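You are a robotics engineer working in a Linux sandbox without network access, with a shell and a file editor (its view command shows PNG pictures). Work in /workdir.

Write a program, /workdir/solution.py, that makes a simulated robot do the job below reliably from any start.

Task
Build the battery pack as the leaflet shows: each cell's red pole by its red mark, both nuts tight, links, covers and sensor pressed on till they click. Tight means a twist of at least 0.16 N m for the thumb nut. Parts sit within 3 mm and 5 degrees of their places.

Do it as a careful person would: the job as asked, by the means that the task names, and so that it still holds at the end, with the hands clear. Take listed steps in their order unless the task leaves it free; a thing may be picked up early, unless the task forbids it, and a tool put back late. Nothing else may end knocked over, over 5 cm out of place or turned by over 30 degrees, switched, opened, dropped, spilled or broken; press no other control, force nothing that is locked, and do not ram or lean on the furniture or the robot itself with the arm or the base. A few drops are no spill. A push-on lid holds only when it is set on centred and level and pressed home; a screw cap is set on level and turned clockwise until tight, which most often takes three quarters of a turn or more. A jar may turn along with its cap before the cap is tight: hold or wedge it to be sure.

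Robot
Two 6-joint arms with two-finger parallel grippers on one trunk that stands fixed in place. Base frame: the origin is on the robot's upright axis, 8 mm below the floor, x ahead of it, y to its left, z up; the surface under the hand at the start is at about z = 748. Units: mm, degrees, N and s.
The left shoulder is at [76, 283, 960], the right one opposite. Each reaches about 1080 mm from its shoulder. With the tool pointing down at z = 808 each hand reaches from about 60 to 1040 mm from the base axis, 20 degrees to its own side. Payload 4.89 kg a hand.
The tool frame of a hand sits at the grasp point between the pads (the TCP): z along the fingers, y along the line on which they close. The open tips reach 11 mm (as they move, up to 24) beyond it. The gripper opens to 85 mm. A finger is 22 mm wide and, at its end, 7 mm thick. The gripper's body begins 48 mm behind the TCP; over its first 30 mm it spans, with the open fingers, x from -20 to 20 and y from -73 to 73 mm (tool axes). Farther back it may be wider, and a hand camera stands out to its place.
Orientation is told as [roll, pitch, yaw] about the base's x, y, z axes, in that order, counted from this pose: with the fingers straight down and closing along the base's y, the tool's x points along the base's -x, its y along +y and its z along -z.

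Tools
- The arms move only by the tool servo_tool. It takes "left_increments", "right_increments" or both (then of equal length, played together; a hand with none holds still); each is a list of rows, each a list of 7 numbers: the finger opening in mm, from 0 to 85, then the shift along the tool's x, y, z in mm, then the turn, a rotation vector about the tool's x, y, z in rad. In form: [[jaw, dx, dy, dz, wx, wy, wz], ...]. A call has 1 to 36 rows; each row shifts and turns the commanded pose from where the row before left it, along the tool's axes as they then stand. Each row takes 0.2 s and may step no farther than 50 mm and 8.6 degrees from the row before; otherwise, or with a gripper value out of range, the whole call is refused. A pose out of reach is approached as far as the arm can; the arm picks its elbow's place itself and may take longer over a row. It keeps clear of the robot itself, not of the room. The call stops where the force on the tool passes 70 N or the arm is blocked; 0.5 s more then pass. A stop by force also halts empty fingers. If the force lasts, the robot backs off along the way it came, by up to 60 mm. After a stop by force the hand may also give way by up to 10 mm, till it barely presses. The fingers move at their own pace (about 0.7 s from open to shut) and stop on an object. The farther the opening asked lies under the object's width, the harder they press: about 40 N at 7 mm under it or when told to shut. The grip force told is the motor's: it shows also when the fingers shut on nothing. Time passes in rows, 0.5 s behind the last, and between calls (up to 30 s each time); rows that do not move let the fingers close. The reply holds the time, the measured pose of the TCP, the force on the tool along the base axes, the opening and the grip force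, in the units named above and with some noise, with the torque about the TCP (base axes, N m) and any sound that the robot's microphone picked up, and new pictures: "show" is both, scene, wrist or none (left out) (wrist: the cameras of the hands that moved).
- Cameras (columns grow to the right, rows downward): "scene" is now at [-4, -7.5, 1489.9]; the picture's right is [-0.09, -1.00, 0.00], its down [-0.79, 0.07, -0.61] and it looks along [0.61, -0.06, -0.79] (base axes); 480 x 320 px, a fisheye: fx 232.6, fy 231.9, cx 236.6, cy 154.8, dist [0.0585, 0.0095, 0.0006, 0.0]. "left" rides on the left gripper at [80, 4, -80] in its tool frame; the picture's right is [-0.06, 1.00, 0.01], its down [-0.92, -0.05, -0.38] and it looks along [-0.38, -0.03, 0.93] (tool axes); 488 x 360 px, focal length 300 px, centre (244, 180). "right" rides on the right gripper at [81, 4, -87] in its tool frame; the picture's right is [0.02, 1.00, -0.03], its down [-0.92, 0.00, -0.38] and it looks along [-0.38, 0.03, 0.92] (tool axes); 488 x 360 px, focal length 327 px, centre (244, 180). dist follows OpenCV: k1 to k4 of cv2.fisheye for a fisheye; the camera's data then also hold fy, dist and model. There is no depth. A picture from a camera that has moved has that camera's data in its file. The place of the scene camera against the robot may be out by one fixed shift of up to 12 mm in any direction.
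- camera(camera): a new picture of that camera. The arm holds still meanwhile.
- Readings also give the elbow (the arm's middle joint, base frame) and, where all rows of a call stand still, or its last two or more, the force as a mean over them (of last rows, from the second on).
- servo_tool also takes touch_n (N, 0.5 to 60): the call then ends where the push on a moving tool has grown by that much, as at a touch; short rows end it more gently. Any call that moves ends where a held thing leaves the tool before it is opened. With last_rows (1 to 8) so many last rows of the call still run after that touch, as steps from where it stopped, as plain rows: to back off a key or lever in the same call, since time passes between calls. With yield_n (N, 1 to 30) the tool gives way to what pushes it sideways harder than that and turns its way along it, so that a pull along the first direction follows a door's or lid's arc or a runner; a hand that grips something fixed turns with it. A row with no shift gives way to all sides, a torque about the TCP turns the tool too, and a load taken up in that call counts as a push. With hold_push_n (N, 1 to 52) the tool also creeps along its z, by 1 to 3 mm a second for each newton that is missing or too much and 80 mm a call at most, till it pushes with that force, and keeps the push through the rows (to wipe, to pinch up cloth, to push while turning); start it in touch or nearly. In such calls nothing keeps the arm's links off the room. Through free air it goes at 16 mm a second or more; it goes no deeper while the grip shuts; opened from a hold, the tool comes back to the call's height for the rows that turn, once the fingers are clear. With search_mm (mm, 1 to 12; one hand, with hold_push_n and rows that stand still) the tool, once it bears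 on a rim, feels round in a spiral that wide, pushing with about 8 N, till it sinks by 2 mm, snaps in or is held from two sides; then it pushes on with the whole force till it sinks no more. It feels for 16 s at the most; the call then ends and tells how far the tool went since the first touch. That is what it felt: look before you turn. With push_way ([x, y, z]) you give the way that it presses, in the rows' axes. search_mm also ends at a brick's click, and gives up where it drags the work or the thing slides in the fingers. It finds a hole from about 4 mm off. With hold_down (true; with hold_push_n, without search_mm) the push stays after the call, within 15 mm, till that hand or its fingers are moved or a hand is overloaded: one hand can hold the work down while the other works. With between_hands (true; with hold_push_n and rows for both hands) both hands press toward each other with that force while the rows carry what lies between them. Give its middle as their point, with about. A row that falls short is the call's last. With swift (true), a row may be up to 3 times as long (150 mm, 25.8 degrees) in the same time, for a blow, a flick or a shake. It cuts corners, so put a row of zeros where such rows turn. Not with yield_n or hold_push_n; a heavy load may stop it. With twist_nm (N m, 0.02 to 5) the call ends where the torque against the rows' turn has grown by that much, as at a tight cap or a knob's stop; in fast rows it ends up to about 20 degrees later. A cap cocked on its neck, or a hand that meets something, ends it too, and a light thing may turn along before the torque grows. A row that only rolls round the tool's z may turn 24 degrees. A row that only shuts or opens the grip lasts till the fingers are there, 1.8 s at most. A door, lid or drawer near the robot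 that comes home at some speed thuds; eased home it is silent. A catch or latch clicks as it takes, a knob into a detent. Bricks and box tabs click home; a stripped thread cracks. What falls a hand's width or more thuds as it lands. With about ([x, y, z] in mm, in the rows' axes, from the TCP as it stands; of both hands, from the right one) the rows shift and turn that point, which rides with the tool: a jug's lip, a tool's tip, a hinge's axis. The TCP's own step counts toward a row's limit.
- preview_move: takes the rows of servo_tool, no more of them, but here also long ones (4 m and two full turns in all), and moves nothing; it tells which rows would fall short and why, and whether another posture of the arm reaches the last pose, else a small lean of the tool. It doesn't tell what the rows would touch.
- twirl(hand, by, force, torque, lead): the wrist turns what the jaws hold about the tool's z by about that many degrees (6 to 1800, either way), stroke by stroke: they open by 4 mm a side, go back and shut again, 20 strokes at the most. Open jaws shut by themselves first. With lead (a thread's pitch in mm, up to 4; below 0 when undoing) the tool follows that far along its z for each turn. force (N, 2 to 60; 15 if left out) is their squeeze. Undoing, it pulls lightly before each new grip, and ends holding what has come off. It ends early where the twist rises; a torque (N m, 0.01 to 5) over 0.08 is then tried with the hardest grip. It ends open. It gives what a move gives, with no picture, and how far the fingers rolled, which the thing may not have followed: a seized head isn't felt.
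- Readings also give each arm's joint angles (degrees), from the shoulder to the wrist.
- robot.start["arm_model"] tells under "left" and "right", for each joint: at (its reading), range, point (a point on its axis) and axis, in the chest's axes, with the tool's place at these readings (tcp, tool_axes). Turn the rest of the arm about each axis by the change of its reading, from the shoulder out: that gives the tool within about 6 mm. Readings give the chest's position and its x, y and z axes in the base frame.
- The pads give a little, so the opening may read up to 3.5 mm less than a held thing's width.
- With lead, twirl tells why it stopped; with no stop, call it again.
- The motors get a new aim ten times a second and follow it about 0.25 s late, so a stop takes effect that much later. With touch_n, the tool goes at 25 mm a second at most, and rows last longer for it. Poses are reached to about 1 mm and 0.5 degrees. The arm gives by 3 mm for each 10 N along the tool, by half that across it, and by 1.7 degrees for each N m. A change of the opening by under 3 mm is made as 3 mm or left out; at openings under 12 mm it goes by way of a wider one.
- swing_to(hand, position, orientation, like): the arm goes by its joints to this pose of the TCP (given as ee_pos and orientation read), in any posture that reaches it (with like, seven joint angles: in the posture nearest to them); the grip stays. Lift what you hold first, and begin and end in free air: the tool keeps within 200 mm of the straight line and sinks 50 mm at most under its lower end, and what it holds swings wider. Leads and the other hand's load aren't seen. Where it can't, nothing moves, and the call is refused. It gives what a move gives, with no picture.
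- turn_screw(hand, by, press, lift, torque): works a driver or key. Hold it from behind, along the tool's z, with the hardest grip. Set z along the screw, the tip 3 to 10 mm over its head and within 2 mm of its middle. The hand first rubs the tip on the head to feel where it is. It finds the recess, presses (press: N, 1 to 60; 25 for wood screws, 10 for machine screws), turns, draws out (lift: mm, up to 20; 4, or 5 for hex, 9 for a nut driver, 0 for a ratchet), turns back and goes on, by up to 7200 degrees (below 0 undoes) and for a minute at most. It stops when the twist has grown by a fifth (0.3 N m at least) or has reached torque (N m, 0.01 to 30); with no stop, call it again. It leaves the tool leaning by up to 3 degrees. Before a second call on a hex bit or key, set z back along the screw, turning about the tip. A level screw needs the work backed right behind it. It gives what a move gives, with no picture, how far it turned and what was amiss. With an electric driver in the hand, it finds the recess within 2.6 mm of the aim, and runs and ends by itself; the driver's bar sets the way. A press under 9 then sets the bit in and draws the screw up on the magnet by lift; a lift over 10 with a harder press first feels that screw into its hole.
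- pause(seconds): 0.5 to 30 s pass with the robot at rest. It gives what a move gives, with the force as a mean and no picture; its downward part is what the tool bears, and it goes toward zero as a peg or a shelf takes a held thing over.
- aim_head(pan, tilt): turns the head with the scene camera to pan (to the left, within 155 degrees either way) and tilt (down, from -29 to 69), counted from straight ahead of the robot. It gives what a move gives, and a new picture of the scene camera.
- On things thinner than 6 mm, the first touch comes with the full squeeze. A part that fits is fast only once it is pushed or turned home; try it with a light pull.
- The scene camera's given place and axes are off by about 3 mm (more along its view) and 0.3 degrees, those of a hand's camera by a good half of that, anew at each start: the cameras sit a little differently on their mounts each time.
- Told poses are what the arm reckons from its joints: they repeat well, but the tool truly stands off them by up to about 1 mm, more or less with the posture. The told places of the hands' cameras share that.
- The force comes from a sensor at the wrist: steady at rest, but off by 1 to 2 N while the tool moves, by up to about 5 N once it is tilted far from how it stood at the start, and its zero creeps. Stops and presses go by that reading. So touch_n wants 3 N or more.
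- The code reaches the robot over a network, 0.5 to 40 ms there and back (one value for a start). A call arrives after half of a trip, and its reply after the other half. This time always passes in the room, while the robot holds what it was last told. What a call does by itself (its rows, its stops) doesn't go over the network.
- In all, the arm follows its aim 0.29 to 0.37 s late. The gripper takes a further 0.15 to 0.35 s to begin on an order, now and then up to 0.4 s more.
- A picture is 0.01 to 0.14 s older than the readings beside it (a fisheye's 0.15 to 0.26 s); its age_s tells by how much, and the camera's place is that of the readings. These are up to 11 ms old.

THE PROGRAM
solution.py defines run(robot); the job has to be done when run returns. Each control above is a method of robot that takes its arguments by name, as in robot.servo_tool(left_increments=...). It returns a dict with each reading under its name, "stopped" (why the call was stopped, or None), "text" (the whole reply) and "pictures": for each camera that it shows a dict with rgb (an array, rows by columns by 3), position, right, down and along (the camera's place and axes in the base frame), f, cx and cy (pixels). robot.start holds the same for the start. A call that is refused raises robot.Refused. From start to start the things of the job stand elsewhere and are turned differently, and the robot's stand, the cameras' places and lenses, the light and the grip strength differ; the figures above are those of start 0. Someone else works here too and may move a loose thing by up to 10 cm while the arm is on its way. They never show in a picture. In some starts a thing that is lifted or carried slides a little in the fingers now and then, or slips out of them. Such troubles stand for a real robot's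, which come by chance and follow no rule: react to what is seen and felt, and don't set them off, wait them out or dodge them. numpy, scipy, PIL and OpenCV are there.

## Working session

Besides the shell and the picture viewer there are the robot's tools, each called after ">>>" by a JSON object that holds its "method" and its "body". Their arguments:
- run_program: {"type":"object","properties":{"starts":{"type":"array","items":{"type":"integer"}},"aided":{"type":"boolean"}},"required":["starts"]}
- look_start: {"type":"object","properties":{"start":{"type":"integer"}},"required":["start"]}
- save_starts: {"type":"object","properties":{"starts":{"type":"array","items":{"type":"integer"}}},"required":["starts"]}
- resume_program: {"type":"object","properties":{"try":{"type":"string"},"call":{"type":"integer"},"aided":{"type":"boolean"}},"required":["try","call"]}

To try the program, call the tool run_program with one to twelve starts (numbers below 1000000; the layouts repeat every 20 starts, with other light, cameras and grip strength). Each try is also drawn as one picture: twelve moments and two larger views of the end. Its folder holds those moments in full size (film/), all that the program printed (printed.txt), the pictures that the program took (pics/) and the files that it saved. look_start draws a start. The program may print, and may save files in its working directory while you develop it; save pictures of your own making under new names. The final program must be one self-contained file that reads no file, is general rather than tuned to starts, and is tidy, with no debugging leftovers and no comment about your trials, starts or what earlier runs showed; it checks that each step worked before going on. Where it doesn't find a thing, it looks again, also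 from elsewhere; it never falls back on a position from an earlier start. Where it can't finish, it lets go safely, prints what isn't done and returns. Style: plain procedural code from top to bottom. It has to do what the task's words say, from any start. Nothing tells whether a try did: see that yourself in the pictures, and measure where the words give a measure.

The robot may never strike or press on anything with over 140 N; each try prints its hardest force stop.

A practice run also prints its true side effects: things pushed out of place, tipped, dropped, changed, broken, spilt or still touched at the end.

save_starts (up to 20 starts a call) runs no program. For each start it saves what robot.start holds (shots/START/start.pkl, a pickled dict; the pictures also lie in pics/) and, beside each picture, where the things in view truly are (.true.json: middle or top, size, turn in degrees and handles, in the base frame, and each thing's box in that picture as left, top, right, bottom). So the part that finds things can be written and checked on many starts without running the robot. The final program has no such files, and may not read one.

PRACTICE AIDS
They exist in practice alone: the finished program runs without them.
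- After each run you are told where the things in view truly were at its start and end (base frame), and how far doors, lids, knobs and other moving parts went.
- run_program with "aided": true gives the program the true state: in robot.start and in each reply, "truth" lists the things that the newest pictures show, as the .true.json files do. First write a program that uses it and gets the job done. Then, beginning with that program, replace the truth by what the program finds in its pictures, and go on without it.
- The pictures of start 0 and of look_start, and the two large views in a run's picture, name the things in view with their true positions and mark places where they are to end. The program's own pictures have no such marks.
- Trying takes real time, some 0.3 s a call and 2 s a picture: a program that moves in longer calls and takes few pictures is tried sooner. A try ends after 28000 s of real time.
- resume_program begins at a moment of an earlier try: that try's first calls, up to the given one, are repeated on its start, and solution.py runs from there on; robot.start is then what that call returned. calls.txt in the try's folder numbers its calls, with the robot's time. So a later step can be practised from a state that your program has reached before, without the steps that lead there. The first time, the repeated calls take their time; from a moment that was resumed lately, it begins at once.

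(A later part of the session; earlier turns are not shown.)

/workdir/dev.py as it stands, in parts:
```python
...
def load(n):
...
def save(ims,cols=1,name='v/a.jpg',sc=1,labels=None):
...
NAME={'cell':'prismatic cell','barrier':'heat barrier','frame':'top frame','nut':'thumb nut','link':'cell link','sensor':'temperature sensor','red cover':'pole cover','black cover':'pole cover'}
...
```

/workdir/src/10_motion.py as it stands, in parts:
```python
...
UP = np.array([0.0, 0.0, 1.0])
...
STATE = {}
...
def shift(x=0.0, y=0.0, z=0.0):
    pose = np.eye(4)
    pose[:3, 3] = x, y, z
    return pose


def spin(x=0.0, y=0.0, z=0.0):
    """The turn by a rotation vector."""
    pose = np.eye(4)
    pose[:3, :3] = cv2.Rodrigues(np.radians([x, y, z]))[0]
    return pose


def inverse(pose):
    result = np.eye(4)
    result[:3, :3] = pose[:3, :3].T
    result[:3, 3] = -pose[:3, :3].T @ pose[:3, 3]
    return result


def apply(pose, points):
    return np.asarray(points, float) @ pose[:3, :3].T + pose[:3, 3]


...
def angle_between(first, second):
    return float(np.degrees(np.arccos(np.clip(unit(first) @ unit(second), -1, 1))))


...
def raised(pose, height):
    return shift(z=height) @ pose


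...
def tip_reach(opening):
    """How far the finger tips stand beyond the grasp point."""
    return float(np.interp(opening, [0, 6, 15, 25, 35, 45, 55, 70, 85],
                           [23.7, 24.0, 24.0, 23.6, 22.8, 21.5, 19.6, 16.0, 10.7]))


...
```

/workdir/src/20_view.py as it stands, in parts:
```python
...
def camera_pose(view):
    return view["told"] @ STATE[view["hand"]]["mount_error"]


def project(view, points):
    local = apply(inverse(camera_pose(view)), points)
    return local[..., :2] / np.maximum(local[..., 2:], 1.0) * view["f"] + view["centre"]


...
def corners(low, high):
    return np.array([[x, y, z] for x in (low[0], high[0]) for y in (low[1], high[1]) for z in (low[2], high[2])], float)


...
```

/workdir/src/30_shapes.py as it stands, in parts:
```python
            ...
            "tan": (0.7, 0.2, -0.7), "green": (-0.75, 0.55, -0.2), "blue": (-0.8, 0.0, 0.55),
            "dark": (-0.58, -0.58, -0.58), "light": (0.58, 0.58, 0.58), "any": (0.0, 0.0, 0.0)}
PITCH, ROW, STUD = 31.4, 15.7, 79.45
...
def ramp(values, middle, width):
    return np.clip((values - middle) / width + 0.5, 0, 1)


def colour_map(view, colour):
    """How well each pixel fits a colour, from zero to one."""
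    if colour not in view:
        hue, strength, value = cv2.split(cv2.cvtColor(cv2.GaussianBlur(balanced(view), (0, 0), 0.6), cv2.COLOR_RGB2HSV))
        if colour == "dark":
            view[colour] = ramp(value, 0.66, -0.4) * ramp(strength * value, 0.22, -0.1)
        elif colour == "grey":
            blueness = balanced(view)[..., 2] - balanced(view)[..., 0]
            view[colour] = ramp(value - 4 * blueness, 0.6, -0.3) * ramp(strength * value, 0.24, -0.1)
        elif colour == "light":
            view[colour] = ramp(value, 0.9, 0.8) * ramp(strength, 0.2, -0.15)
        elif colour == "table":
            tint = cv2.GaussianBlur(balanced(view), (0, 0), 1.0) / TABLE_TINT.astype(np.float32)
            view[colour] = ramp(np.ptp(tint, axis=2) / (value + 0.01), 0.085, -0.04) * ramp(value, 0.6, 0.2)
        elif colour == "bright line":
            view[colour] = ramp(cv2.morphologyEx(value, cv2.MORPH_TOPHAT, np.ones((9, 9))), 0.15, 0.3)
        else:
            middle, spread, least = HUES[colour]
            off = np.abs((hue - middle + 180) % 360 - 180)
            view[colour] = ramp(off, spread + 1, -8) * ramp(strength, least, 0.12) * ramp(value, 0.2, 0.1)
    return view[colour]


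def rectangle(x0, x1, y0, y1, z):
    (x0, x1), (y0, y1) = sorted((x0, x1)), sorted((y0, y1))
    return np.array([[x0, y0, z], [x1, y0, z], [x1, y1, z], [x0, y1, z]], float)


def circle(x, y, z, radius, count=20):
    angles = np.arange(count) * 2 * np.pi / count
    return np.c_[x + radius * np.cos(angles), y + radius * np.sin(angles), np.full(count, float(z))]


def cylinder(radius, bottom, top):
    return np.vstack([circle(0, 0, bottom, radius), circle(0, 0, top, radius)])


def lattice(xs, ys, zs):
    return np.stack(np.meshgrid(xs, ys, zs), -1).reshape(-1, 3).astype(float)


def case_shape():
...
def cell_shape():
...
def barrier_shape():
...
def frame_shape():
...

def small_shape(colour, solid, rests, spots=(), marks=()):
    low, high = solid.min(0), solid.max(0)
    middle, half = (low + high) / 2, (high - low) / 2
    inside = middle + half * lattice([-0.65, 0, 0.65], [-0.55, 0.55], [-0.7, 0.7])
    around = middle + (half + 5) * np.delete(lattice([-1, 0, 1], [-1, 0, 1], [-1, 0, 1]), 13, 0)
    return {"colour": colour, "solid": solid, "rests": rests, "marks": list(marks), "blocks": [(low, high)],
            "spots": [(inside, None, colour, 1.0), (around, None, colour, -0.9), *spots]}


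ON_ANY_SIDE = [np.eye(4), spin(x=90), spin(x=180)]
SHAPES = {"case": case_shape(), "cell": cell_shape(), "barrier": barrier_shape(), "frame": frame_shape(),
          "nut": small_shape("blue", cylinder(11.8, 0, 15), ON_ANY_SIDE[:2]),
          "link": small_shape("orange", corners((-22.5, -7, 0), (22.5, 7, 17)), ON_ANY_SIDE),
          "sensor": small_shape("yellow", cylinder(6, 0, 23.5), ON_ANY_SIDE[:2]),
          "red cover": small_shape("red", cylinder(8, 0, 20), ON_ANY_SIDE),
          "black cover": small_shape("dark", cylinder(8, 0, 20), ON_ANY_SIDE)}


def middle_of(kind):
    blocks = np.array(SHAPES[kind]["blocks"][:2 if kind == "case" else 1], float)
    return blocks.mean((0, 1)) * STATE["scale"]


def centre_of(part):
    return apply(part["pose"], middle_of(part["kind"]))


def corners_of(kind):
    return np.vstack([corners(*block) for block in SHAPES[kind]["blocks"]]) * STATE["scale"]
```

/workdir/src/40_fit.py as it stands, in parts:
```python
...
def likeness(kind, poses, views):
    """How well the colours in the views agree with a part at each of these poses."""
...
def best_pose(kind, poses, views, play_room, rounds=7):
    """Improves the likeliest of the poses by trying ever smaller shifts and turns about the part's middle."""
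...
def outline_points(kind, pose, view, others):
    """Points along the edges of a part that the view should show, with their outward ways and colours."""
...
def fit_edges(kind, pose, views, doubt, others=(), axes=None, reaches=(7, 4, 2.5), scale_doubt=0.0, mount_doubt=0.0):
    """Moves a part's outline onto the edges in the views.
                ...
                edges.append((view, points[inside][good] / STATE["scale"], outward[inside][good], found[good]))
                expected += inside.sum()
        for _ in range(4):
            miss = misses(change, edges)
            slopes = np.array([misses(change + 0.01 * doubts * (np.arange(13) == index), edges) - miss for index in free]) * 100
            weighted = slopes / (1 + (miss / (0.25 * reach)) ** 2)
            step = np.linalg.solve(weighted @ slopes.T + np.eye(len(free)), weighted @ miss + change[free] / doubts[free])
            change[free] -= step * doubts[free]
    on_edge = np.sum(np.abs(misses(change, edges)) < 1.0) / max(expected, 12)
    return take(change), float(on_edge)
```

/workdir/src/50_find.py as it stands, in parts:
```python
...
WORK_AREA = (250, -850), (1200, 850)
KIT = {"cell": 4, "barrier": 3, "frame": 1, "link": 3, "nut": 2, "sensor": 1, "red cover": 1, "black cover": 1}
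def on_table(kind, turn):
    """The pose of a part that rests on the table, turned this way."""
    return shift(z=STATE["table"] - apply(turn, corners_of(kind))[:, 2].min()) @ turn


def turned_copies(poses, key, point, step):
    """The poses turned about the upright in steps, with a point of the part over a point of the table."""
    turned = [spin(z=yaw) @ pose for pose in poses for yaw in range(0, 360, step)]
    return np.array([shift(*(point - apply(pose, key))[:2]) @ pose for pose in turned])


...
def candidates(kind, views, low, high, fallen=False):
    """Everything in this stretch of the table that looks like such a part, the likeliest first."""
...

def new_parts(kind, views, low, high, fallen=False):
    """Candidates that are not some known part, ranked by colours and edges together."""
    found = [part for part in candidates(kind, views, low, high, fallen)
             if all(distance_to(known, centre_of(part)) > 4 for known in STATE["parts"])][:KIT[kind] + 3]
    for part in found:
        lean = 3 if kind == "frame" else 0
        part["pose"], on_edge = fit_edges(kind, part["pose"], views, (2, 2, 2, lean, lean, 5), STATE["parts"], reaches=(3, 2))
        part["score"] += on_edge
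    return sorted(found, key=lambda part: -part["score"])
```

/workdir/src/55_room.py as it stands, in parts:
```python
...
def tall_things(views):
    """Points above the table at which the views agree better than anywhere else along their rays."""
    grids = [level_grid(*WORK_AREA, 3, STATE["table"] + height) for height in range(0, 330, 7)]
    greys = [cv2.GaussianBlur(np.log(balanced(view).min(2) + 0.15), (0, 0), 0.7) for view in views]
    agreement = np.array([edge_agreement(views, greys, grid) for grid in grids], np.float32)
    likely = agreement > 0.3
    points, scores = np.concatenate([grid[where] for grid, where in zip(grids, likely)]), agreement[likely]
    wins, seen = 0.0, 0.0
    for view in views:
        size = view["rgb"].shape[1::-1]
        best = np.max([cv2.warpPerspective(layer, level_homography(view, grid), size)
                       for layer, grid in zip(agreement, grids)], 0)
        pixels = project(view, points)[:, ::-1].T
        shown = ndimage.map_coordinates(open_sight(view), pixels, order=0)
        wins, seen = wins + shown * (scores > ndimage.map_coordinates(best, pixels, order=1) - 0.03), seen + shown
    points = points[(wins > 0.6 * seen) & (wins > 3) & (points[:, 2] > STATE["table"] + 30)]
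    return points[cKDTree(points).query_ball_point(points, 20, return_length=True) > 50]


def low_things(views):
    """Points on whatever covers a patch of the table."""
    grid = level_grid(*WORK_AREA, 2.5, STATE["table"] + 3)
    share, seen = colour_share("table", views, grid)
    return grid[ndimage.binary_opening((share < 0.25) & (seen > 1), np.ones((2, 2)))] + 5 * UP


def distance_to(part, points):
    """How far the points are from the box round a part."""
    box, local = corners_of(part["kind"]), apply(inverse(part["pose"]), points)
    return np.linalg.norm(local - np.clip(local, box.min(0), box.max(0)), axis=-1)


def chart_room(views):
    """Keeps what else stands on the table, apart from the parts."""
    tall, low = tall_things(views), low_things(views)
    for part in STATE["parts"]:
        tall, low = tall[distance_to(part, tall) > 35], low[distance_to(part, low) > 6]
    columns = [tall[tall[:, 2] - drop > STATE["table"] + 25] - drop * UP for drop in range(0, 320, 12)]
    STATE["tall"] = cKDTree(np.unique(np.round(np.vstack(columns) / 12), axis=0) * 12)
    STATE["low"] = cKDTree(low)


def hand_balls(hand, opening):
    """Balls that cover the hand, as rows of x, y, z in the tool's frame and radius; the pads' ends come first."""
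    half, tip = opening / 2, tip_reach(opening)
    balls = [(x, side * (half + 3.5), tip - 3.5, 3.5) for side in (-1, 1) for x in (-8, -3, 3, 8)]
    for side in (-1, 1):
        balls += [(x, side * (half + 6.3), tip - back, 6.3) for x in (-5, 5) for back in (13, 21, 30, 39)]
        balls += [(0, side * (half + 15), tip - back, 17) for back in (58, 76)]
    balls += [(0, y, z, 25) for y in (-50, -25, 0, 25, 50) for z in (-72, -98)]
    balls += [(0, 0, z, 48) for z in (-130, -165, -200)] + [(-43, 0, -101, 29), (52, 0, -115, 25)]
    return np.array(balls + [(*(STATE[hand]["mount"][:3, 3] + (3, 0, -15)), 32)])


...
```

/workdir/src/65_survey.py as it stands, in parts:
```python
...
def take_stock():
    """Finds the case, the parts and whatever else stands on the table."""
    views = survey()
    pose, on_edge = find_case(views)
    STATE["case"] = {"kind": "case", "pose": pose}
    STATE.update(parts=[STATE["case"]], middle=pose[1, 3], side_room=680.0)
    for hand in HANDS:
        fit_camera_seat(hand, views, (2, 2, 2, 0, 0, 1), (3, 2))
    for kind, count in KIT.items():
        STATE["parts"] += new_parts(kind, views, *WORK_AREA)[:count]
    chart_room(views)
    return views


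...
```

```bash
cd /workdir && sed -i 's/^FLOOR, WALL, DECK, LID = .*/FLOOR, WALL, DECK, LID = 4.1, 43.9, 77.5, 83.6/' src/30_shapes.py && sed -i 's/\[23.7, 24.0, 24.0, 23.6/[24.0, 24.0, 24.0, 23.6/' src/10_motion.py
cat >> dev.py <<'EOF'
def load2(n,run='013'):
    V,T,S,C=pickle.load(open(f'/workdir/runs/{run}_start{n}/data.pkl','rb'));STATE.clear();STATE.update(S)
    if run=='013':STATE['table']-=.4;STATE['case']['pose'][2,3]-=.4
    return V,T
def crop(v,c,r=28,n=150,gain=1,part=None):
    u=project(v,c);d=np.linalg.norm(camera_pose(v)[:3,3]-c);k=n/2/(r*v['f']/d)
    M=np.array([[k,0,n/2-k*u[0]],[0,k,n/2-k*u[1]]]);im=cv2.warpAffine(v['rgb'],M,(n,n),flags=cv2.INTER_CUBIC);im=np.clip(im*float(gain),0,255).astype(np.uint8)
    if part:
        P=outline_points(part['kind'],part['pose'],v,[])[0]
        for q in project(v,apply(part['pose'],P))@M[:,:2].T+M[:,2]:
            if 0<=q[0]<n-1 and 0<=q[1]<n-1:im[int(round(q[1])),int(round(q[0]))]=(0,255,255)
    return im
def roommap(T=()):
    b=np.zeros((317,567,3),np.uint8)
    for key in('low','tall'):
        p=STATE[key].data;p=p[np.argsort(p[:,2])];ij=((p[:,:2]-WORK_AREA[0])/3).round().astype(int)
        col=cv2.applyColorMap(((p[:,2:]-STATE['table'])/340*255).astype(np.uint8),cv2.COLORMAP_JET)[:,0,::-1]
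        for q,c in zip(ij,col):cv2.circle(b,(int(q[1]),int(q[0])),2*(key=='tall'),c.tolist() if key=='tall' else (90,90,90),-1)
    for p in STATE['parts']:cv2.polylines(b,[cv2.convexHull(((apply(p['pose'],corners_of(p['kind']))[:,:2]-WORK_AREA[0])/3)[:,::-1].astype(np.int32))],True,(255,0,255))
    for t in T:
        if t['size'][2]>120:cv2.polylines(b,[((cv2.boxPoints((t['centre'][:2],t['size'][:2],t['yaw']))-WORK_AREA[0])/3)[:,::-1].astype(np.int32)],True,(255,255,255))
    return b[::-1,::-1]
EOF
cat > t8.py <<'EOF'
from dev import *
ims=[];L=[0,3,8,14,19,6]
for n in L:
    V,T=load2(n);ims.append(roommap(T))
    print(n,[(p['kind'],int(d)) for p in STATE['parts'][1:] if (d:=min(np.linalg.norm((centre_of(p)-t['centre'])[:2]) for t in T if t['name']==NAME[p['kind']]))>4])
save(ims,3,labels=L)
ims=[];lab=[]
for n in L:
    V,T=load2(n)
    for k in('link','red cover','black cover','sensor'):
        vs=[v for v in V if v['tag']==k][:3];ims+=[crop(v,centre_of(STATE['parts'][v['part']]),28 if k=='link' else 20,160,2.5 if k=='black cover' else 1) for v in vs]+[np.zeros((9,9))]*(3-len(vs));lab+=[n,'','']
save(ims,12,'v/b.jpg',labels=lab)
EOF
python t8.py
```

```text
0 [('sensor', 5)]
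3 []
8 [('sensor', 6)]
14 [('sensor', 4), ('red cover', 197)]
19 [('sensor', 4), ('red cover', 134)]
6 [('sensor', 4), ('red cover', 251)]
```

View /workdir/v/a.jpg

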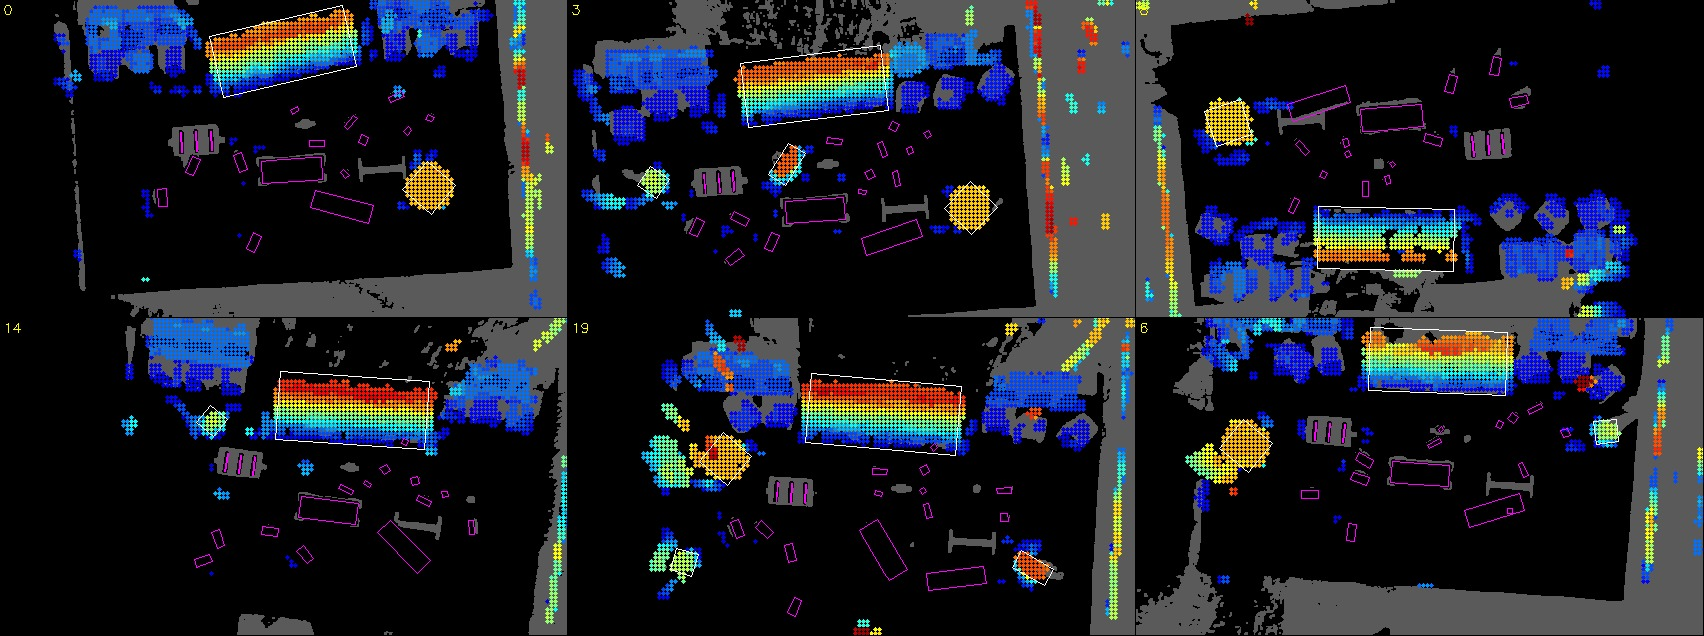

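View /workdir/v/b.jpg

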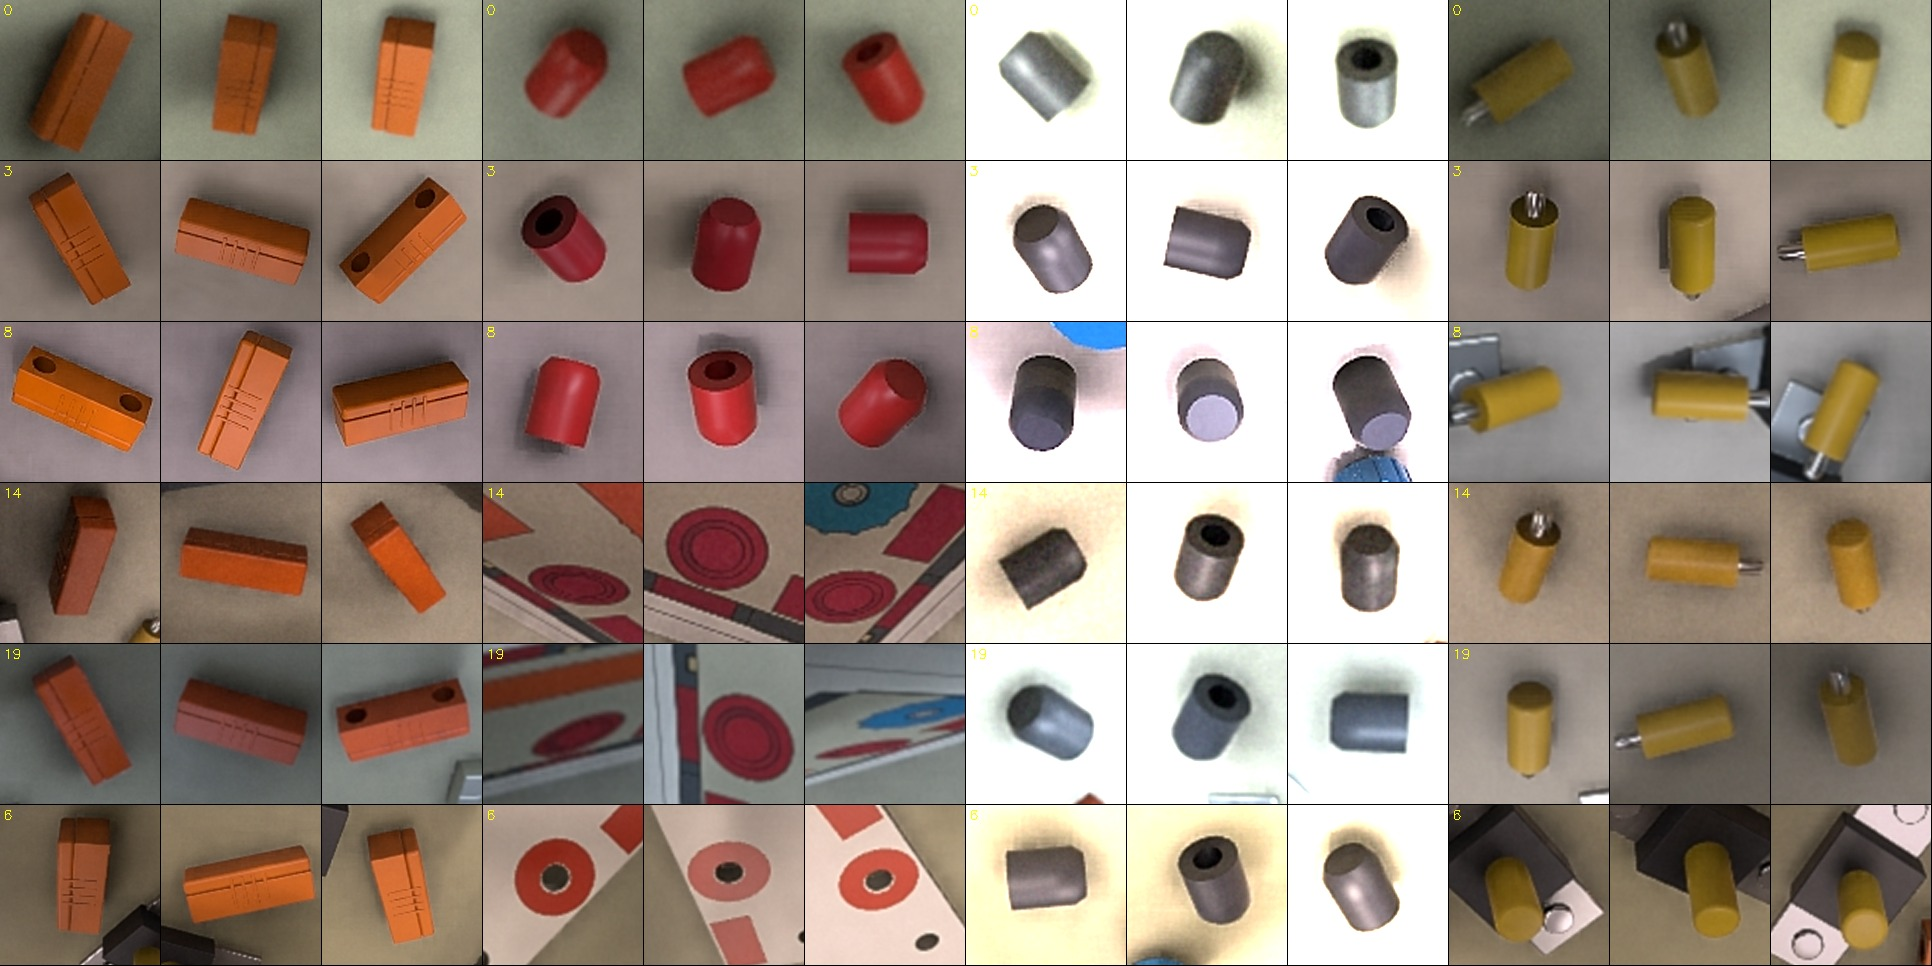

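```bash
cd /workdir && python - <<'EOF'
s=open('src/55_room.py').read()
s=s.replace('''    wins, seen = 0.0, 0.0
    for view in views:
''','''    wins, bare, seen = 0.0, 0.0, 0.0
    for view, grey in zip(views, greys):
''')
s=s.replace('''    points = points[(wins > 0.6 * seen) & (wins > 3) &''','''        plain = (colour_map(view, "table") > 0.5) & (cv2.morphologyEx(grey, cv2.MORPH_GRADIENT, np.ones((5, 5))) < 0.1)
        bare = bare + shown * ndimage.map_coordinates(plain, pixels, order=0)
    points = points[(wins > 0.6 * seen) & (wins > 3) & (bare < 0.15 * seen) &''')
s=s.replace('return_length=True) > 50','return_length=True) > 40')
a=s.index('def chart_room');b=s.index('def hand_balls')
s=s[:a]+'''def chart_room(tall, low):
    """Keeps what else stands on the table, apart from the parts."""
    for part in STATE["parts"]:
        tall, low = tall[distance_to(part, tall) > 35], low[distance_to(part, low) > 6]
    columns = [tall[tall[:, 2] - drop > STATE["table"] + 25] - drop * UP for drop in range(0, 320, 12)]
    STATE["tall"] = cKDTree(np.unique(np.round(np.vstack(columns) / 12), axis=0) * 12)
    STATE["low"] = cKDTree(low)


'''+s[b:]
open('src/55_room.py','w').write(s)
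s=open('src/65_survey.py').read()
s=s.replace('''    for kind, count in KIT.items():
        STATE["parts"] += new_parts(kind, views, *WORK_AREA)[:count]
    chart_room(views)
''','''    tall, low = tall_things(views), low_things(views)
    for kind, count in KIT.items():
        STATE["parts"] += new_parts(kind, views, *WORK_AREA)[:count]
        chart_room(tall, low)
''')
open('src/65_survey.py','w').write(s)
s=open('src/50_find.py').read()
s=s.replace('''    found = [part for part in candidates(kind, views, low, high, fallen)
             if all(distance_to(known, centre_of(part)) > 4 for known in STATE["parts"])][:KIT[kind] + 3]
''','''    found = [part for part in candidates(kind, views, low, high, fallen) if not mere_print(part)][:KIT[kind] + 3]
''')
s=s.replace('def new_parts','''def mere_print(part):
    """Whether what looks like a part lies within a known part or a tall thing."""
    middle = centre_of(part)
    inside = [distance_to(known, middle) < (8 if known["kind"] == "frame" else 3) for known in STATE["parts"]]
    return any(inside) or "key" not in SHAPES[part["kind"]] and STATE["tall"].query_ball_point(middle, 42, return_length=True) > 8


def new_parts''')
open('src/50_find.py','w').write(s)
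s=open('src/30_shapes.py').read()
s=s.replace('''        elif colour == "bright line":''','''        elif colour in ("black", "hole"):
            width = 61 if colour == "black" else 19
            view[colour] = ramp(value / (cv2.morphologyEx(value, cv2.MORPH_CLOSE, np.ones((width, width))) + 0.001), 0.65, -0.4)
            view[colour] *= ramp(strength, 0.35, -0.15) if colour == "black" else 1
        elif colour == "bright line":''')
s=s.replace('"dark": (-0.58, -0.58, -0.58), "light"','"dark": (-0.58, -0.58, -0.58), "black": (-0.58, -0.58, -0.58),\n            "light"')
s=s.replace('small_shape("red", cylinder(8, 0, 20)','small_shape("red", COVER').replace('small_shape("dark", cylinder(8, 0, 20)','small_shape("black", COVER')
s=s.replace('ON_ANY_SIDE = ','COVER = np.vstack([cylinder(8, 0, 16.5), circle(0, 0, 20, 6)])\nON_ANY_SIDE = ',1)
open('src/30_shapes.py','w').write(s)
EOF
cat > t9.py <<'EOF'
import dev
from dev import *
from multiprocessing import Pool
def job(n):
    cv2.setNumThreads(1)
    V,T=load2(n);dev.survey=lambda:[v for v in V if v['tag']=='survey'];STATE['tall']=STATE['low']=cKDTree(np.zeros((0,3)));take_stock()
    print(n,[(p['kind'],int(d)) for p in STATE['parts'][1:] if (d:=min(np.linalg.norm((centre_of(p)-t['centre'])[:2]) for t in T if t['name']==NAME[p['kind']]))>7],[round(p['score'],1) for p in STATE['parts'][1:]])
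    return roommap(T)
L=[0,3,8,14,19,6];save(Pool(2).map(job,L),3,labels=L)
EOF
export OMP_NUM_THREADS=1 OPENBLAS_NUM_THREADS=1; python t9.py
```

```text
0 [] [1.5, 1.3, 1.3, 1.2, 1.9, 1.9, 1.8, 2.0, 1.7, 1.7, 1.6, 1.6, 1.3, 0.8, 1.3, 1.5]
8 [] [1.6, 1.6, 1.5, 1.3, 1.7, 1.7, 1.7, 1.9, 1.8, 1.8, 1.8, 1.3, 1.2, 1.0, 1.7, 1.7]
19 [] [1.5, 1.5, 1.4, 1.3, 2.0, 1.9, 1.8, 2.0, 1.8, 1.8, 1.8, 1.7, 1.6, 1.4, 1.4, 1.7]
3 [] [1.6, 1.5, 1.5, 1.4, 2.0, 2.0, 1.8, 2.1, 1.9, 1.8, 1.8, 1.8, 1.8, 1.7, 1.7, 1.8]
14 [] [1.4, 1.3, 1.2, 1.2, 2.0, 2.0, 1.9, 2.1, 1.8, 1.8, 1.8, 1.6, 1.6, 1.0, 1.3, 1.7]
6 [] [1.5, 1.5, 1.4, 1.3, 1.9, 1.9, 1.8, 2.0, 1.9, 1.7, 1.7, 1.7, 1.4, 1.3, 1.1, 1.7]
```

View /workdir/v/a.jpg

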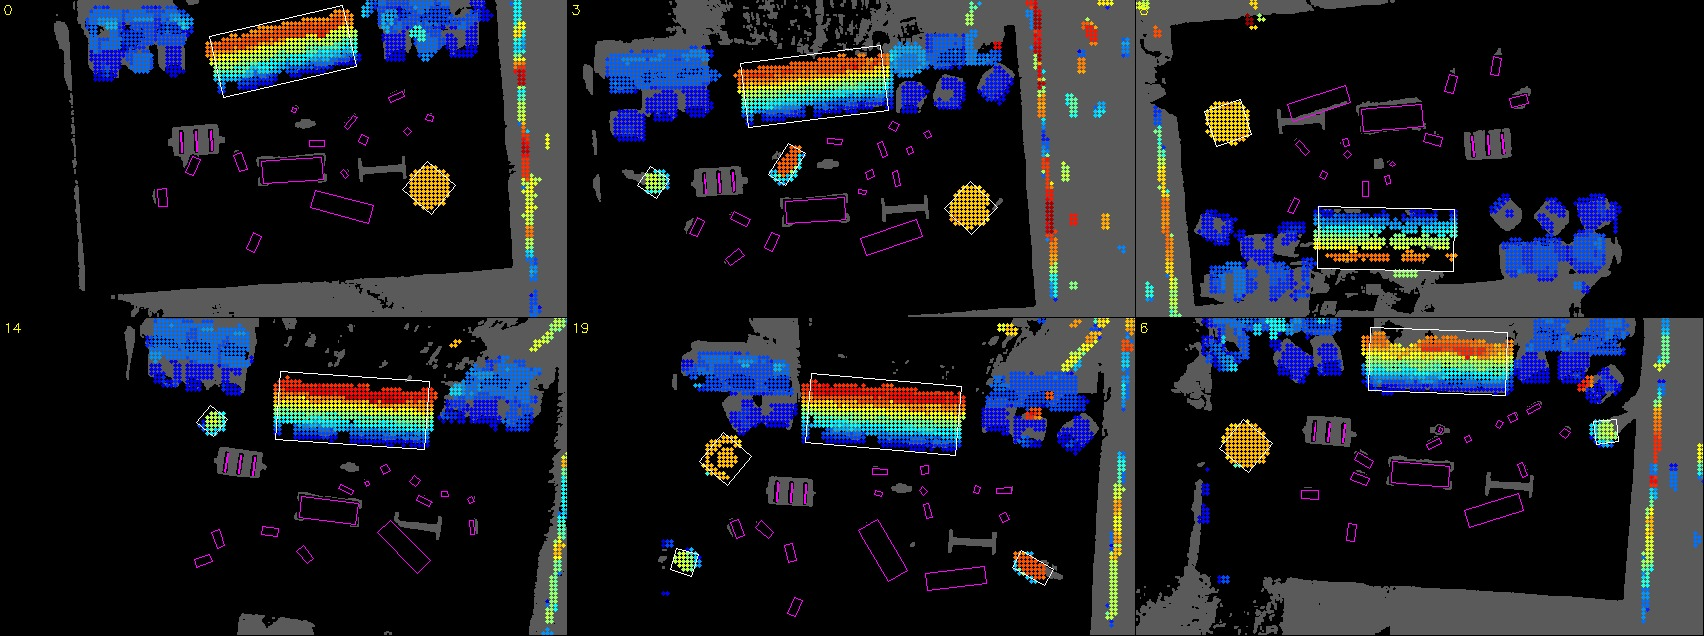

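```bash
cd /workdir && python - <<'EOF'
s=open('src/30_shapes.py').read()
s=s.replace('''ramp(value, 0.6, 0.2)
''','''ramp(value, 0.6, 0.2)
            view[colour] *= ramp(cv2.morphologyEx(value, cv2.MORPH_TOPHAT, np.ones((15, 15))), 0.2, -0.1)
''')
a=s.index('def small_shape');b=s.index('def middle_of')
s=s[:a]+'''def small_shape(colour, solid, holes=(), pin=False):
    low, high = solid.min(0), solid.max(0)
    middle, half = (low + high) / 2, (high - low) / 2
    inside = middle + half * lattice([-0.65, 0, 0.65], [-0.55, 0.55], [-0.7, 0.7])
    around = middle + (half + 5) * np.delete(lattice([-1, 0, 1], [-1, 0, 1], [-1, 0, 1]), 13, 0)
    shape = {"colour": colour, "solid": solid, "rests": [np.eye(4), spin(x=90), spin(x=180)], "blocks": [(low, high)],
             "marks": [(circle(x, 0, 0, 3.6, 12)[::-1], "dark") for x in holes],
             "spots": [(inside, None, colour, 1.0), (around, None, colour, -0.9)]}
    if holes:
        dots = np.vstack([circle(x, 0, 0, 1.3, 4) for x in holes])
        shape["spots"] += [(dots, -UP, "hole", 0.3), (dots + high[2] * UP, UP, "hole", -0.3)]
    if pin:
        dots = lattice([-1, 1], [-1, 1], [3, 5])
        shape["spots"] += [(-dots, None, "metal", 0.3), (dots + (high[2] + 1) * UP, None, "metal", -0.2)]
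    return shape


COVER = np.vstack([cylinder(8, 0, 16.5), circle(0, 0, 20.4, 6)])
SHAPES = {"case": case_shape(), "cell": cell_shape(), "barrier": barrier_shape(), "frame": frame_shape(),
          "nut": small_shape("blue", cylinder(11.8, 0, 15)),
          "link": small_shape("orange", corners((-22.5, -7, 0), (22.5, 7, 17)), holes=(-ROW, ROW)),
          "sensor": small_shape("yellow", cylinder(6, 0, 23.5), pin=True),
          "red cover": small_shape("red", COVER, holes=(0,)),
          "black cover": small_shape("black", COVER, holes=(0,))}


'''+s[b:]
s=s.replace('''        elif colour == "bright line":''','''        elif colour == "metal":
            shine = cv2.morphologyEx(np.log(value + 0.05), cv2.MORPH_GRADIENT, np.ones((7, 7)))
            view[colour] = ramp(shine, 0.45, 0.4) * ramp(strength, 0.35, -0.15)
        elif colour == "bright line":''')
open('src/30_shapes.py','w').write(s)
s=open('src/50_find.py').read()
s+='''def how_it_lies(kind, middle, views, others):
    """Tries a small part on each of its sides near a place; gives the poses with their scores, the best first."""
    found = []
    for rest in SHAPES[kind]["rests"]:
        poses = turned_copies([on_table(kind, rest)], middle_of(kind), middle, 15)
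        poses = np.concatenate([poses, raised(poses, max(0, middle[2] - apply(poses[0], middle_of(kind))[2]))])
        pose = best_pose(kind, poses, views, (3, 3, 1, 0, 0, 10))[0]
        centre = shift(*apply(pose, middle_of(kind)))
        for yaw in (0, 180) if abs(rest[2, 2]) < 0.5 else (0,):
            fitted, on_edge = fit_edges(kind, centre @ spin(z=yaw) @ inverse(centre) @ pose, views, (3, 3, 3, 3, 3, 20), others)
            found.append((on_edge + likeness(kind, fitted[None], views)[0], on_edge, fitted))
    return sorted(found, key=lambda item: -item[0])


'''
open('src/50_find.py','w').write(s)
EOF
cat > t10.py <<'EOF'
from dev import *
ims=[];lab=[]
for n in [0,3,8,14,19,6]:
    V,T=load2(n);o=[]
    for i,p in enumerate(STATE['parts']):
        vs=[v for v in V if v.get('part')==i]
        if not vs or (p['kind']=='red cover' and n in(14,19,6)):continue
        oth=[q for q in STATE['parts'] if q is not p]
        if 'key' in SHAPES[p['kind']]:
            p['pose'],q=fit_edges(p['kind'],p['pose'],vs,(3,3,3,3,3,3),oth);F=[(q,q,0)]*2
        else:
            F=how_it_lies(p['kind'],centre_of(p),vs,oth);p['pose']=F[0][2]
        t=min([t for t in T if t['name']==NAME[p['kind']]],key=lambda t:np.linalg.norm(centre_of(p)-t['centre']))
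        o.append(f"{p['kind'][:5]} {F[0][0]:.2f}/{F[1][0]:.2f} e{F[0][1]:.2f} t{angle_between(p['pose'][:3,2],UP):.0f}({t['tilt']}) z{centre_of(p)[2]-STATE['table']:.1f}")
        if n in(3,8) and STATE['parts'][i-1]['kind']!=p['kind'] and p['kind']!='frame':
            r={'link':28,'cell':50,'barrier':50}.get(p['kind'],18);ims+=[crop(v,centre_of(p),r,200,1.2,p) for v in vs]
    print(n,round(STATE['scale'],3),' | '.join(o))
save(ims,10)
EOF
export OMP_NUM_THREADS=1 OPENBLAS_NUM_THREADS=1; time python t10.py
```

```text
0 0.998 cell 0.59/0.59 e0.59 t0(0) z34.9 | barri 0.54/0.54 e0.54 t4(0) z35.0 | barri 0.53/0.53 e0.53 t0(0) z35.1 | barri 0.50/0.50 e0.50 t2(0) z35.1 | frame 0.97/0.97 e0.97 t1(0) z1.9 | link 1.66/1.65 e0.86 t96(90) z5.2 | link 1.59/1.32 e0.82 t95(90) z5.4 | link 1.61/1.29 e0.69 t95(90) z5.4 | nut 1.34/1.34 e0.64 t2(0) z6.0 | senso 1.69/1.41 e0.70 t88(90) z4.7 | red c 1.70/1.34 e0.61 t94(90) z6.5 | black 1.61/1.17 e0.77 t92(90) z6.8
3 0.975 cell 0.70/0.70 e0.70 t0(0) z33.7 | barri 0.45/0.45 e0.45 t3(0) z33.9 | barri 0.55/0.55 e0.55 t1(0) z33.5 | barri 0.48/0.48 e0.48 t2(0) z33.4 | frame 0.92/0.92 e0.92 t1(0) z0.8 | link 1.81/1.48 e0.69 t94(90) z5.5 | link 1.85/1.60 e0.74 t95(90) z5.5 | link 1.76/1.56 e0.68 t85(90) z5.1 | nut 1.43/1.43 e0.67 t1(0) z5.9 | senso 1.74/1.47 e0.77 t92(90) z3.8 | red c 1.86/1.15 e0.86 t89(90) z6.7 | black 1.65/1.34 e0.88 t91(90) z6.1
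8 1.003 cell 0.67/0.67 e0.67 t0(0) z34.2 | barri 0.54/0.54 e0.54 t4(0) z34.5 | barri 0.53/0.53 e0.53 t4(0) z34.3 | barri 0.51/0.51 e0.51 t4(0) z34.6 | frame 0.95/0.95 e0.95 t20(21) z12.0 | link 1.61/1.39 e0.64 t92(90) z6.0 | link 1.80/1.57 e0.75 t94(90) z6.3 | link 1.75/1.47 e0.74 t95(90) z5.8 | nut 1.36/1.36 e0.59 t179(0) z6.6 | senso 1.48/1.07 e0.44 t100(112) z7.8 | red c 1.90/1.16 e0.90 t89(90) z6.9 | black 1.67/1.32 e0.94 t1(0) z9.0
14 0.949 cell 0.70/0.70 e0.70 t0(0) z33.8 | barri 0.46/0.46 e0.46 t2(0) z33.3 | barri 0.58/0.58 e0.58 t1(0) z33.5 | barri 0.55/0.55 e0.55 t1(0) z33.6 | frame 0.06/0.06 e0.06 t8(6) z14.1 | link 1.62/1.34 e0.85 t4(0) z6.7 | link 1.74/1.47 e0.63 t92(90) z5.8 | link 1.68/1.57 e0.86 t92(90) z5.6 | nut 1.33/1.33 e0.57 t1(0) z6.8 | senso 1.78/1.51 e0.78 t92(90) z4.8 | black 1.74/1.36 e0.96 t89(90) z7.3
19 0.963 cell 0.56/0.56 e0.56 t0(0) z33.6 | barri 0.50/0.50 e0.50 t1(0) z33.1 | barri 0.50/0.50 e0.50 t5(0) z33.7 | barri 0.55/0.55 e0.55 t1(0) z33.2 | frame 0.82/0.82 e0.82 t1(0) z1.8 | link 1.66/1.39 e0.69 t90(90) z5.4 | link 1.66/1.29 e0.77 t94(90) z5.3 | link 1.76/1.49 e0.74 t95(90) z5.1 | nut 1.40/1.40 e0.64 t179(0) z5.7 | senso 1.75/1.49 e0.75 t91(90) z4.1 | black 1.24/1.22 e0.41 t178(90) z4.3
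6 0.947 cell 0.58/0.58 e0.58 t0(0) z32.5 | barri 0.43/0.43 e0.43 t0(2) z32.7 | barri 0.50/0.50 e0.50 t1(2) z32.8 | barri 0.52/0.52 e0.52 t2(2) z32.4 | frame 0.81/0.81 e0.81 t1(0) z2.5 | link 1.68/1.60 e0.88 t93(90) z5.0 | link 1.95/1.47 e0.83 t88(90) z5.5 | link 1.70/1.52 e0.77 t89(90) z5.2 | nut 1.37/1.37 e0.60 t2(0) z5.7 | senso 1.69/1.67 e0.90 t179(0) z20.7 | black 1.58/1.28 e0.88 t91(90) z6.2
real	0m8.211s
user	0m7.991s
sys	0m0.212s
```

View /workdir/v/a.jpg

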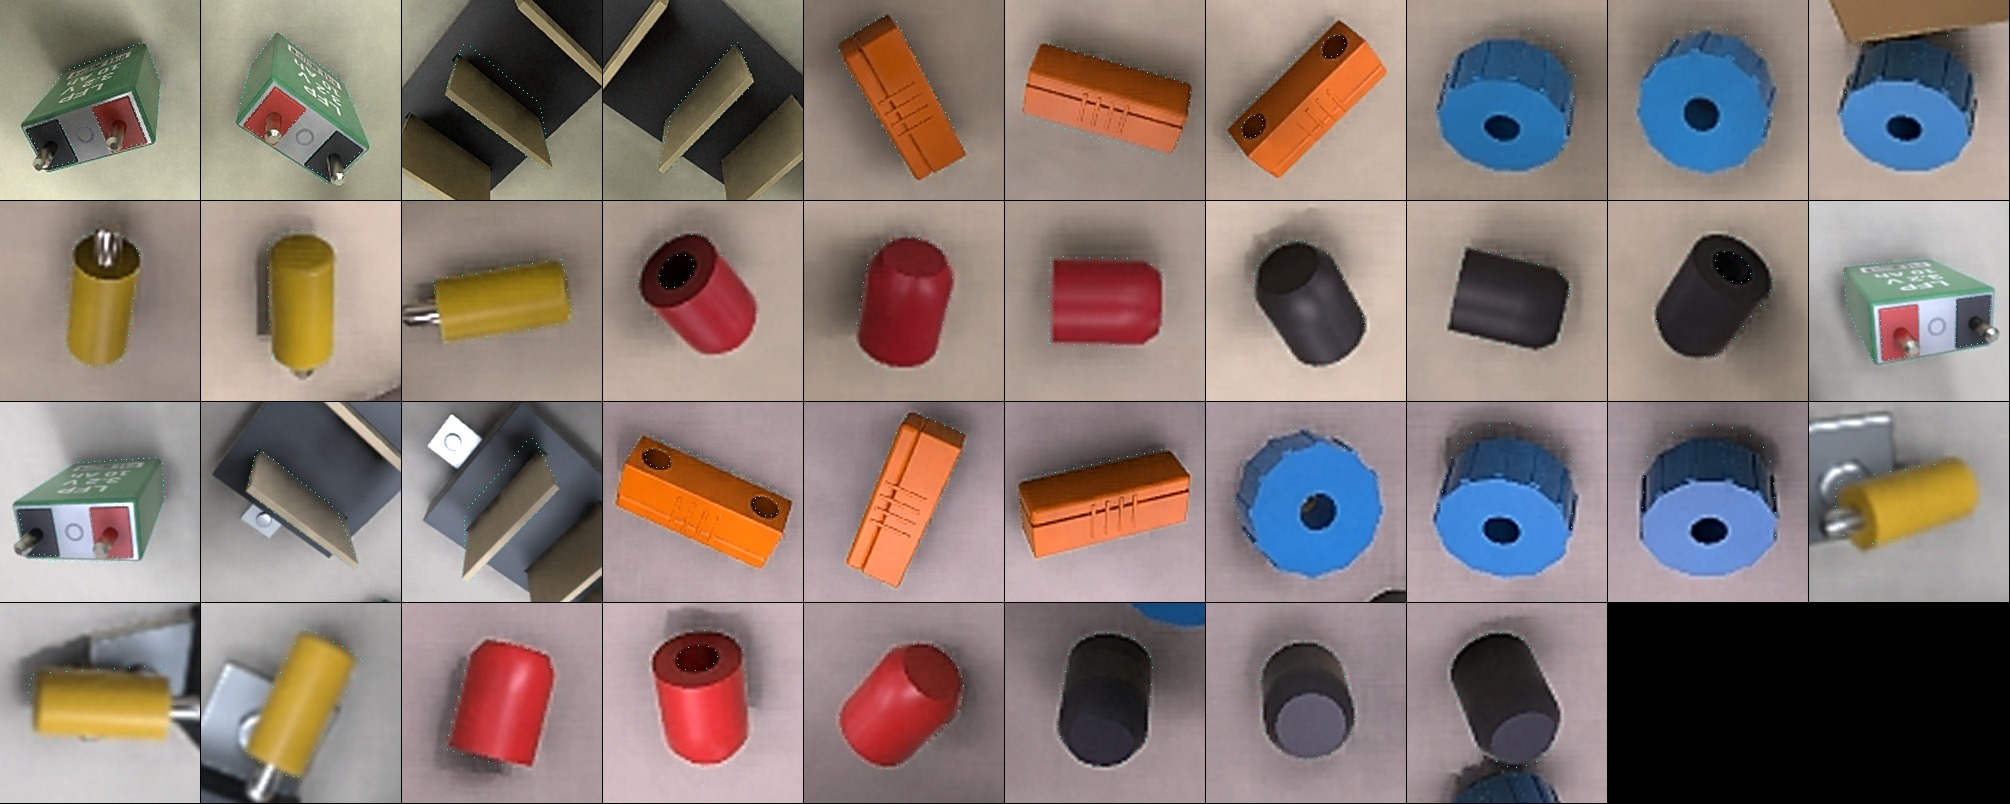

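```bash
cd /workdir && sed -i 's/on_edge = np.sum(np.abs(misses(change, edges)) < 1.0)/on_edge = np.sum(np.exp(-misses(change, edges) ** 2))/' src/40_fit.py && cat > t11.py <<'EOF'
from dev import *
from scipy.optimize import minimize
from multiprocessing import Pool
import copy
def link(p):
    a,b,h,a2,b2,h2,c,r=p
    return dict(solid=np.vstack([rectangle(-a,a,-b,b,0),rectangle(-a2,a2,-b2,b2,h2),rectangle(c-a2,a2-c,c-b2,b2-c,h)]),marks=[(circle(x,0,0,r,12)[::-1],'dark') for x in(-ROW,ROW)])
def cover(p): return dict(solid=np.vstack([cylinder(p[0],0,p[1]),circle(0,0,p[2],p[3])]),marks=[(circle(0,0,0,p[4],12)[::-1],'dark')])
def sensor(p): return dict(solid=np.vstack([cylinder(p[0],0,p[1]),circle(0,0,p[2],p[3])]))
def nut(p): return dict(solid=cylinder(p[0],p[1],15),marks=[(circle(0,0,15,p[2],12),'dark')])
def cell(p): return dict(solid=np.vstack([corners((-p[0]+c,-p[1]+p[4]-c,p[2]),(p[0]-c,p[1]-p[4]+c,p[3])) for c in(0,p[4])]),marks=[(rectangle(-p[5],p[5],s*p[6],s*p[7],73.4),'dark') for s in(-1,1)])
def barrier(p): return dict(solid=corners((-p[0],-p[1],p[2]),(p[0],p[1],63)),marks=[(rectangle(-p[0],p[0],-p[1],p[1],63),'light')])
J={'link':(link,[22.5,7,17,22.5,7,15.5,1,3.6]),'cover':(cover,[8,16.5,20.4,6,3.6]),'sensor':(sensor,[6,22,23.5,5]),'nut':(nut,[11.8,3,3]),'cell':(cell,[13.1,26.4,0,73,.7,10.7,7.9,23.5]),'barrier':(barrier,[1.5,29.3,18])}
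I=[]
for n in [0,3,8,14,19,6]:
    V,T=load2(n);C=pickle.load(open(f'/workdir/runs/013_start{n}/data.pkl','rb'))[3]
    for i,p in enumerate(STATE['parts']):
        vs=[v for v in V if v.get('part')==i]
        if not vs or (p['kind']=='red cover' and n in(14,19,6)) or (n,p['kind']) in((19,'black cover'),(8,'sensor'),(6,'sensor'),(14,'frame')):continue
        if 'key' in SHAPES[p['kind']]: pose,q=fit_edges(p['kind'],p['pose'],vs,(3,3,3,.3,.3,3))
        else:
            F=how_it_lies(p['kind'],centre_of(p),vs,[]);pose=F[0][2]
            if p['kind']=='nut':pose=shift(*apply(pose,(0,0,7.5))-[0,0,7.5])
            elif F[0][0]-F[1][0]<.15:continue
        I.append((p['kind'],pose,vs,dict(STATE),C[vs[0]['hand']][2,3]-.4))
def job(k):
    f,x0=J[k];M=[list(i) for i in I if i[0].endswith(k)][:10]
    def cost(x,upd=False):
        q=[];z=[]
        for m in M:
            kind,pose,vs,S,tz=m;STATE.update(S);SHAPES[kind].update(f(x));P,e=fit_edges(kind,pose,vs,(3,3,3,1,1,3),reaches=(2.5,));q.append(e)
            z.append((apply(P,middle_of(kind))[2]-tz)/STATE['scale'])
            if upd:m[1]=P
        return (-np.mean(q),np.mean(z),np.std(z)) if upd else -np.mean(q)
    x=np.array(x0,float);c0=cost(x,True);cost(x,True)
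    for st in(1,.4):
        x=minimize(cost,x,method='Nelder-Mead',options=dict(initial_simplex=np.vstack([x,x-st*np.eye(len(x))]),maxfev=16*len(x))).x;c=cost(x,True)
    print(k,x,np.round(c0,2),np.round(c,2),flush=True)
print([round((apply(i[1],middle_of('frame'))[2]-i[4]),1) for i in I if i[0]=='frame'])
Pool(2).map(job,list(J),1)
EOF
export OMP_NUM_THREADS=1 OPENBLAS_NUM_THREADS=1; time python t11.py
```

```text
[np.float64(2.0), np.float64(1.1), np.float64(11.8), np.float64(2.8), np.float64(3.1)]
cover [ 7.68 16.73 19.68  5.8   3.8 ] [-0.65  7.2   0.69] [-0.88  7.26  0.73]
sensor [ 5.63 22.28 23.27  5.14] [-0.72  4.76  0.11] [-0.89  4.86  0.19]
link [22.48  6.14 16.63 22.28  6.82 16.15  0.79  3.89] [-0.7   6.18  0.33] [-0.86  6.13  0.38]
nut [11.78  4.37  3.11] [-0.75  6.38  0.26] [-0.87  6.26  0.23]
barrier [ 1.69 29.55 15.92] [-0.67 34.35  0.32] [-0.84 34.2   0.29]
cell [13.04 26.32 -0.15 71.65  1.18 10.77  7.79 23.6 ] [-0.62 34.98  0.38] [-0.77 35.87  0.3 ]
real	0m27.197s
user	0m43.609s
sys	0m0.731s
```

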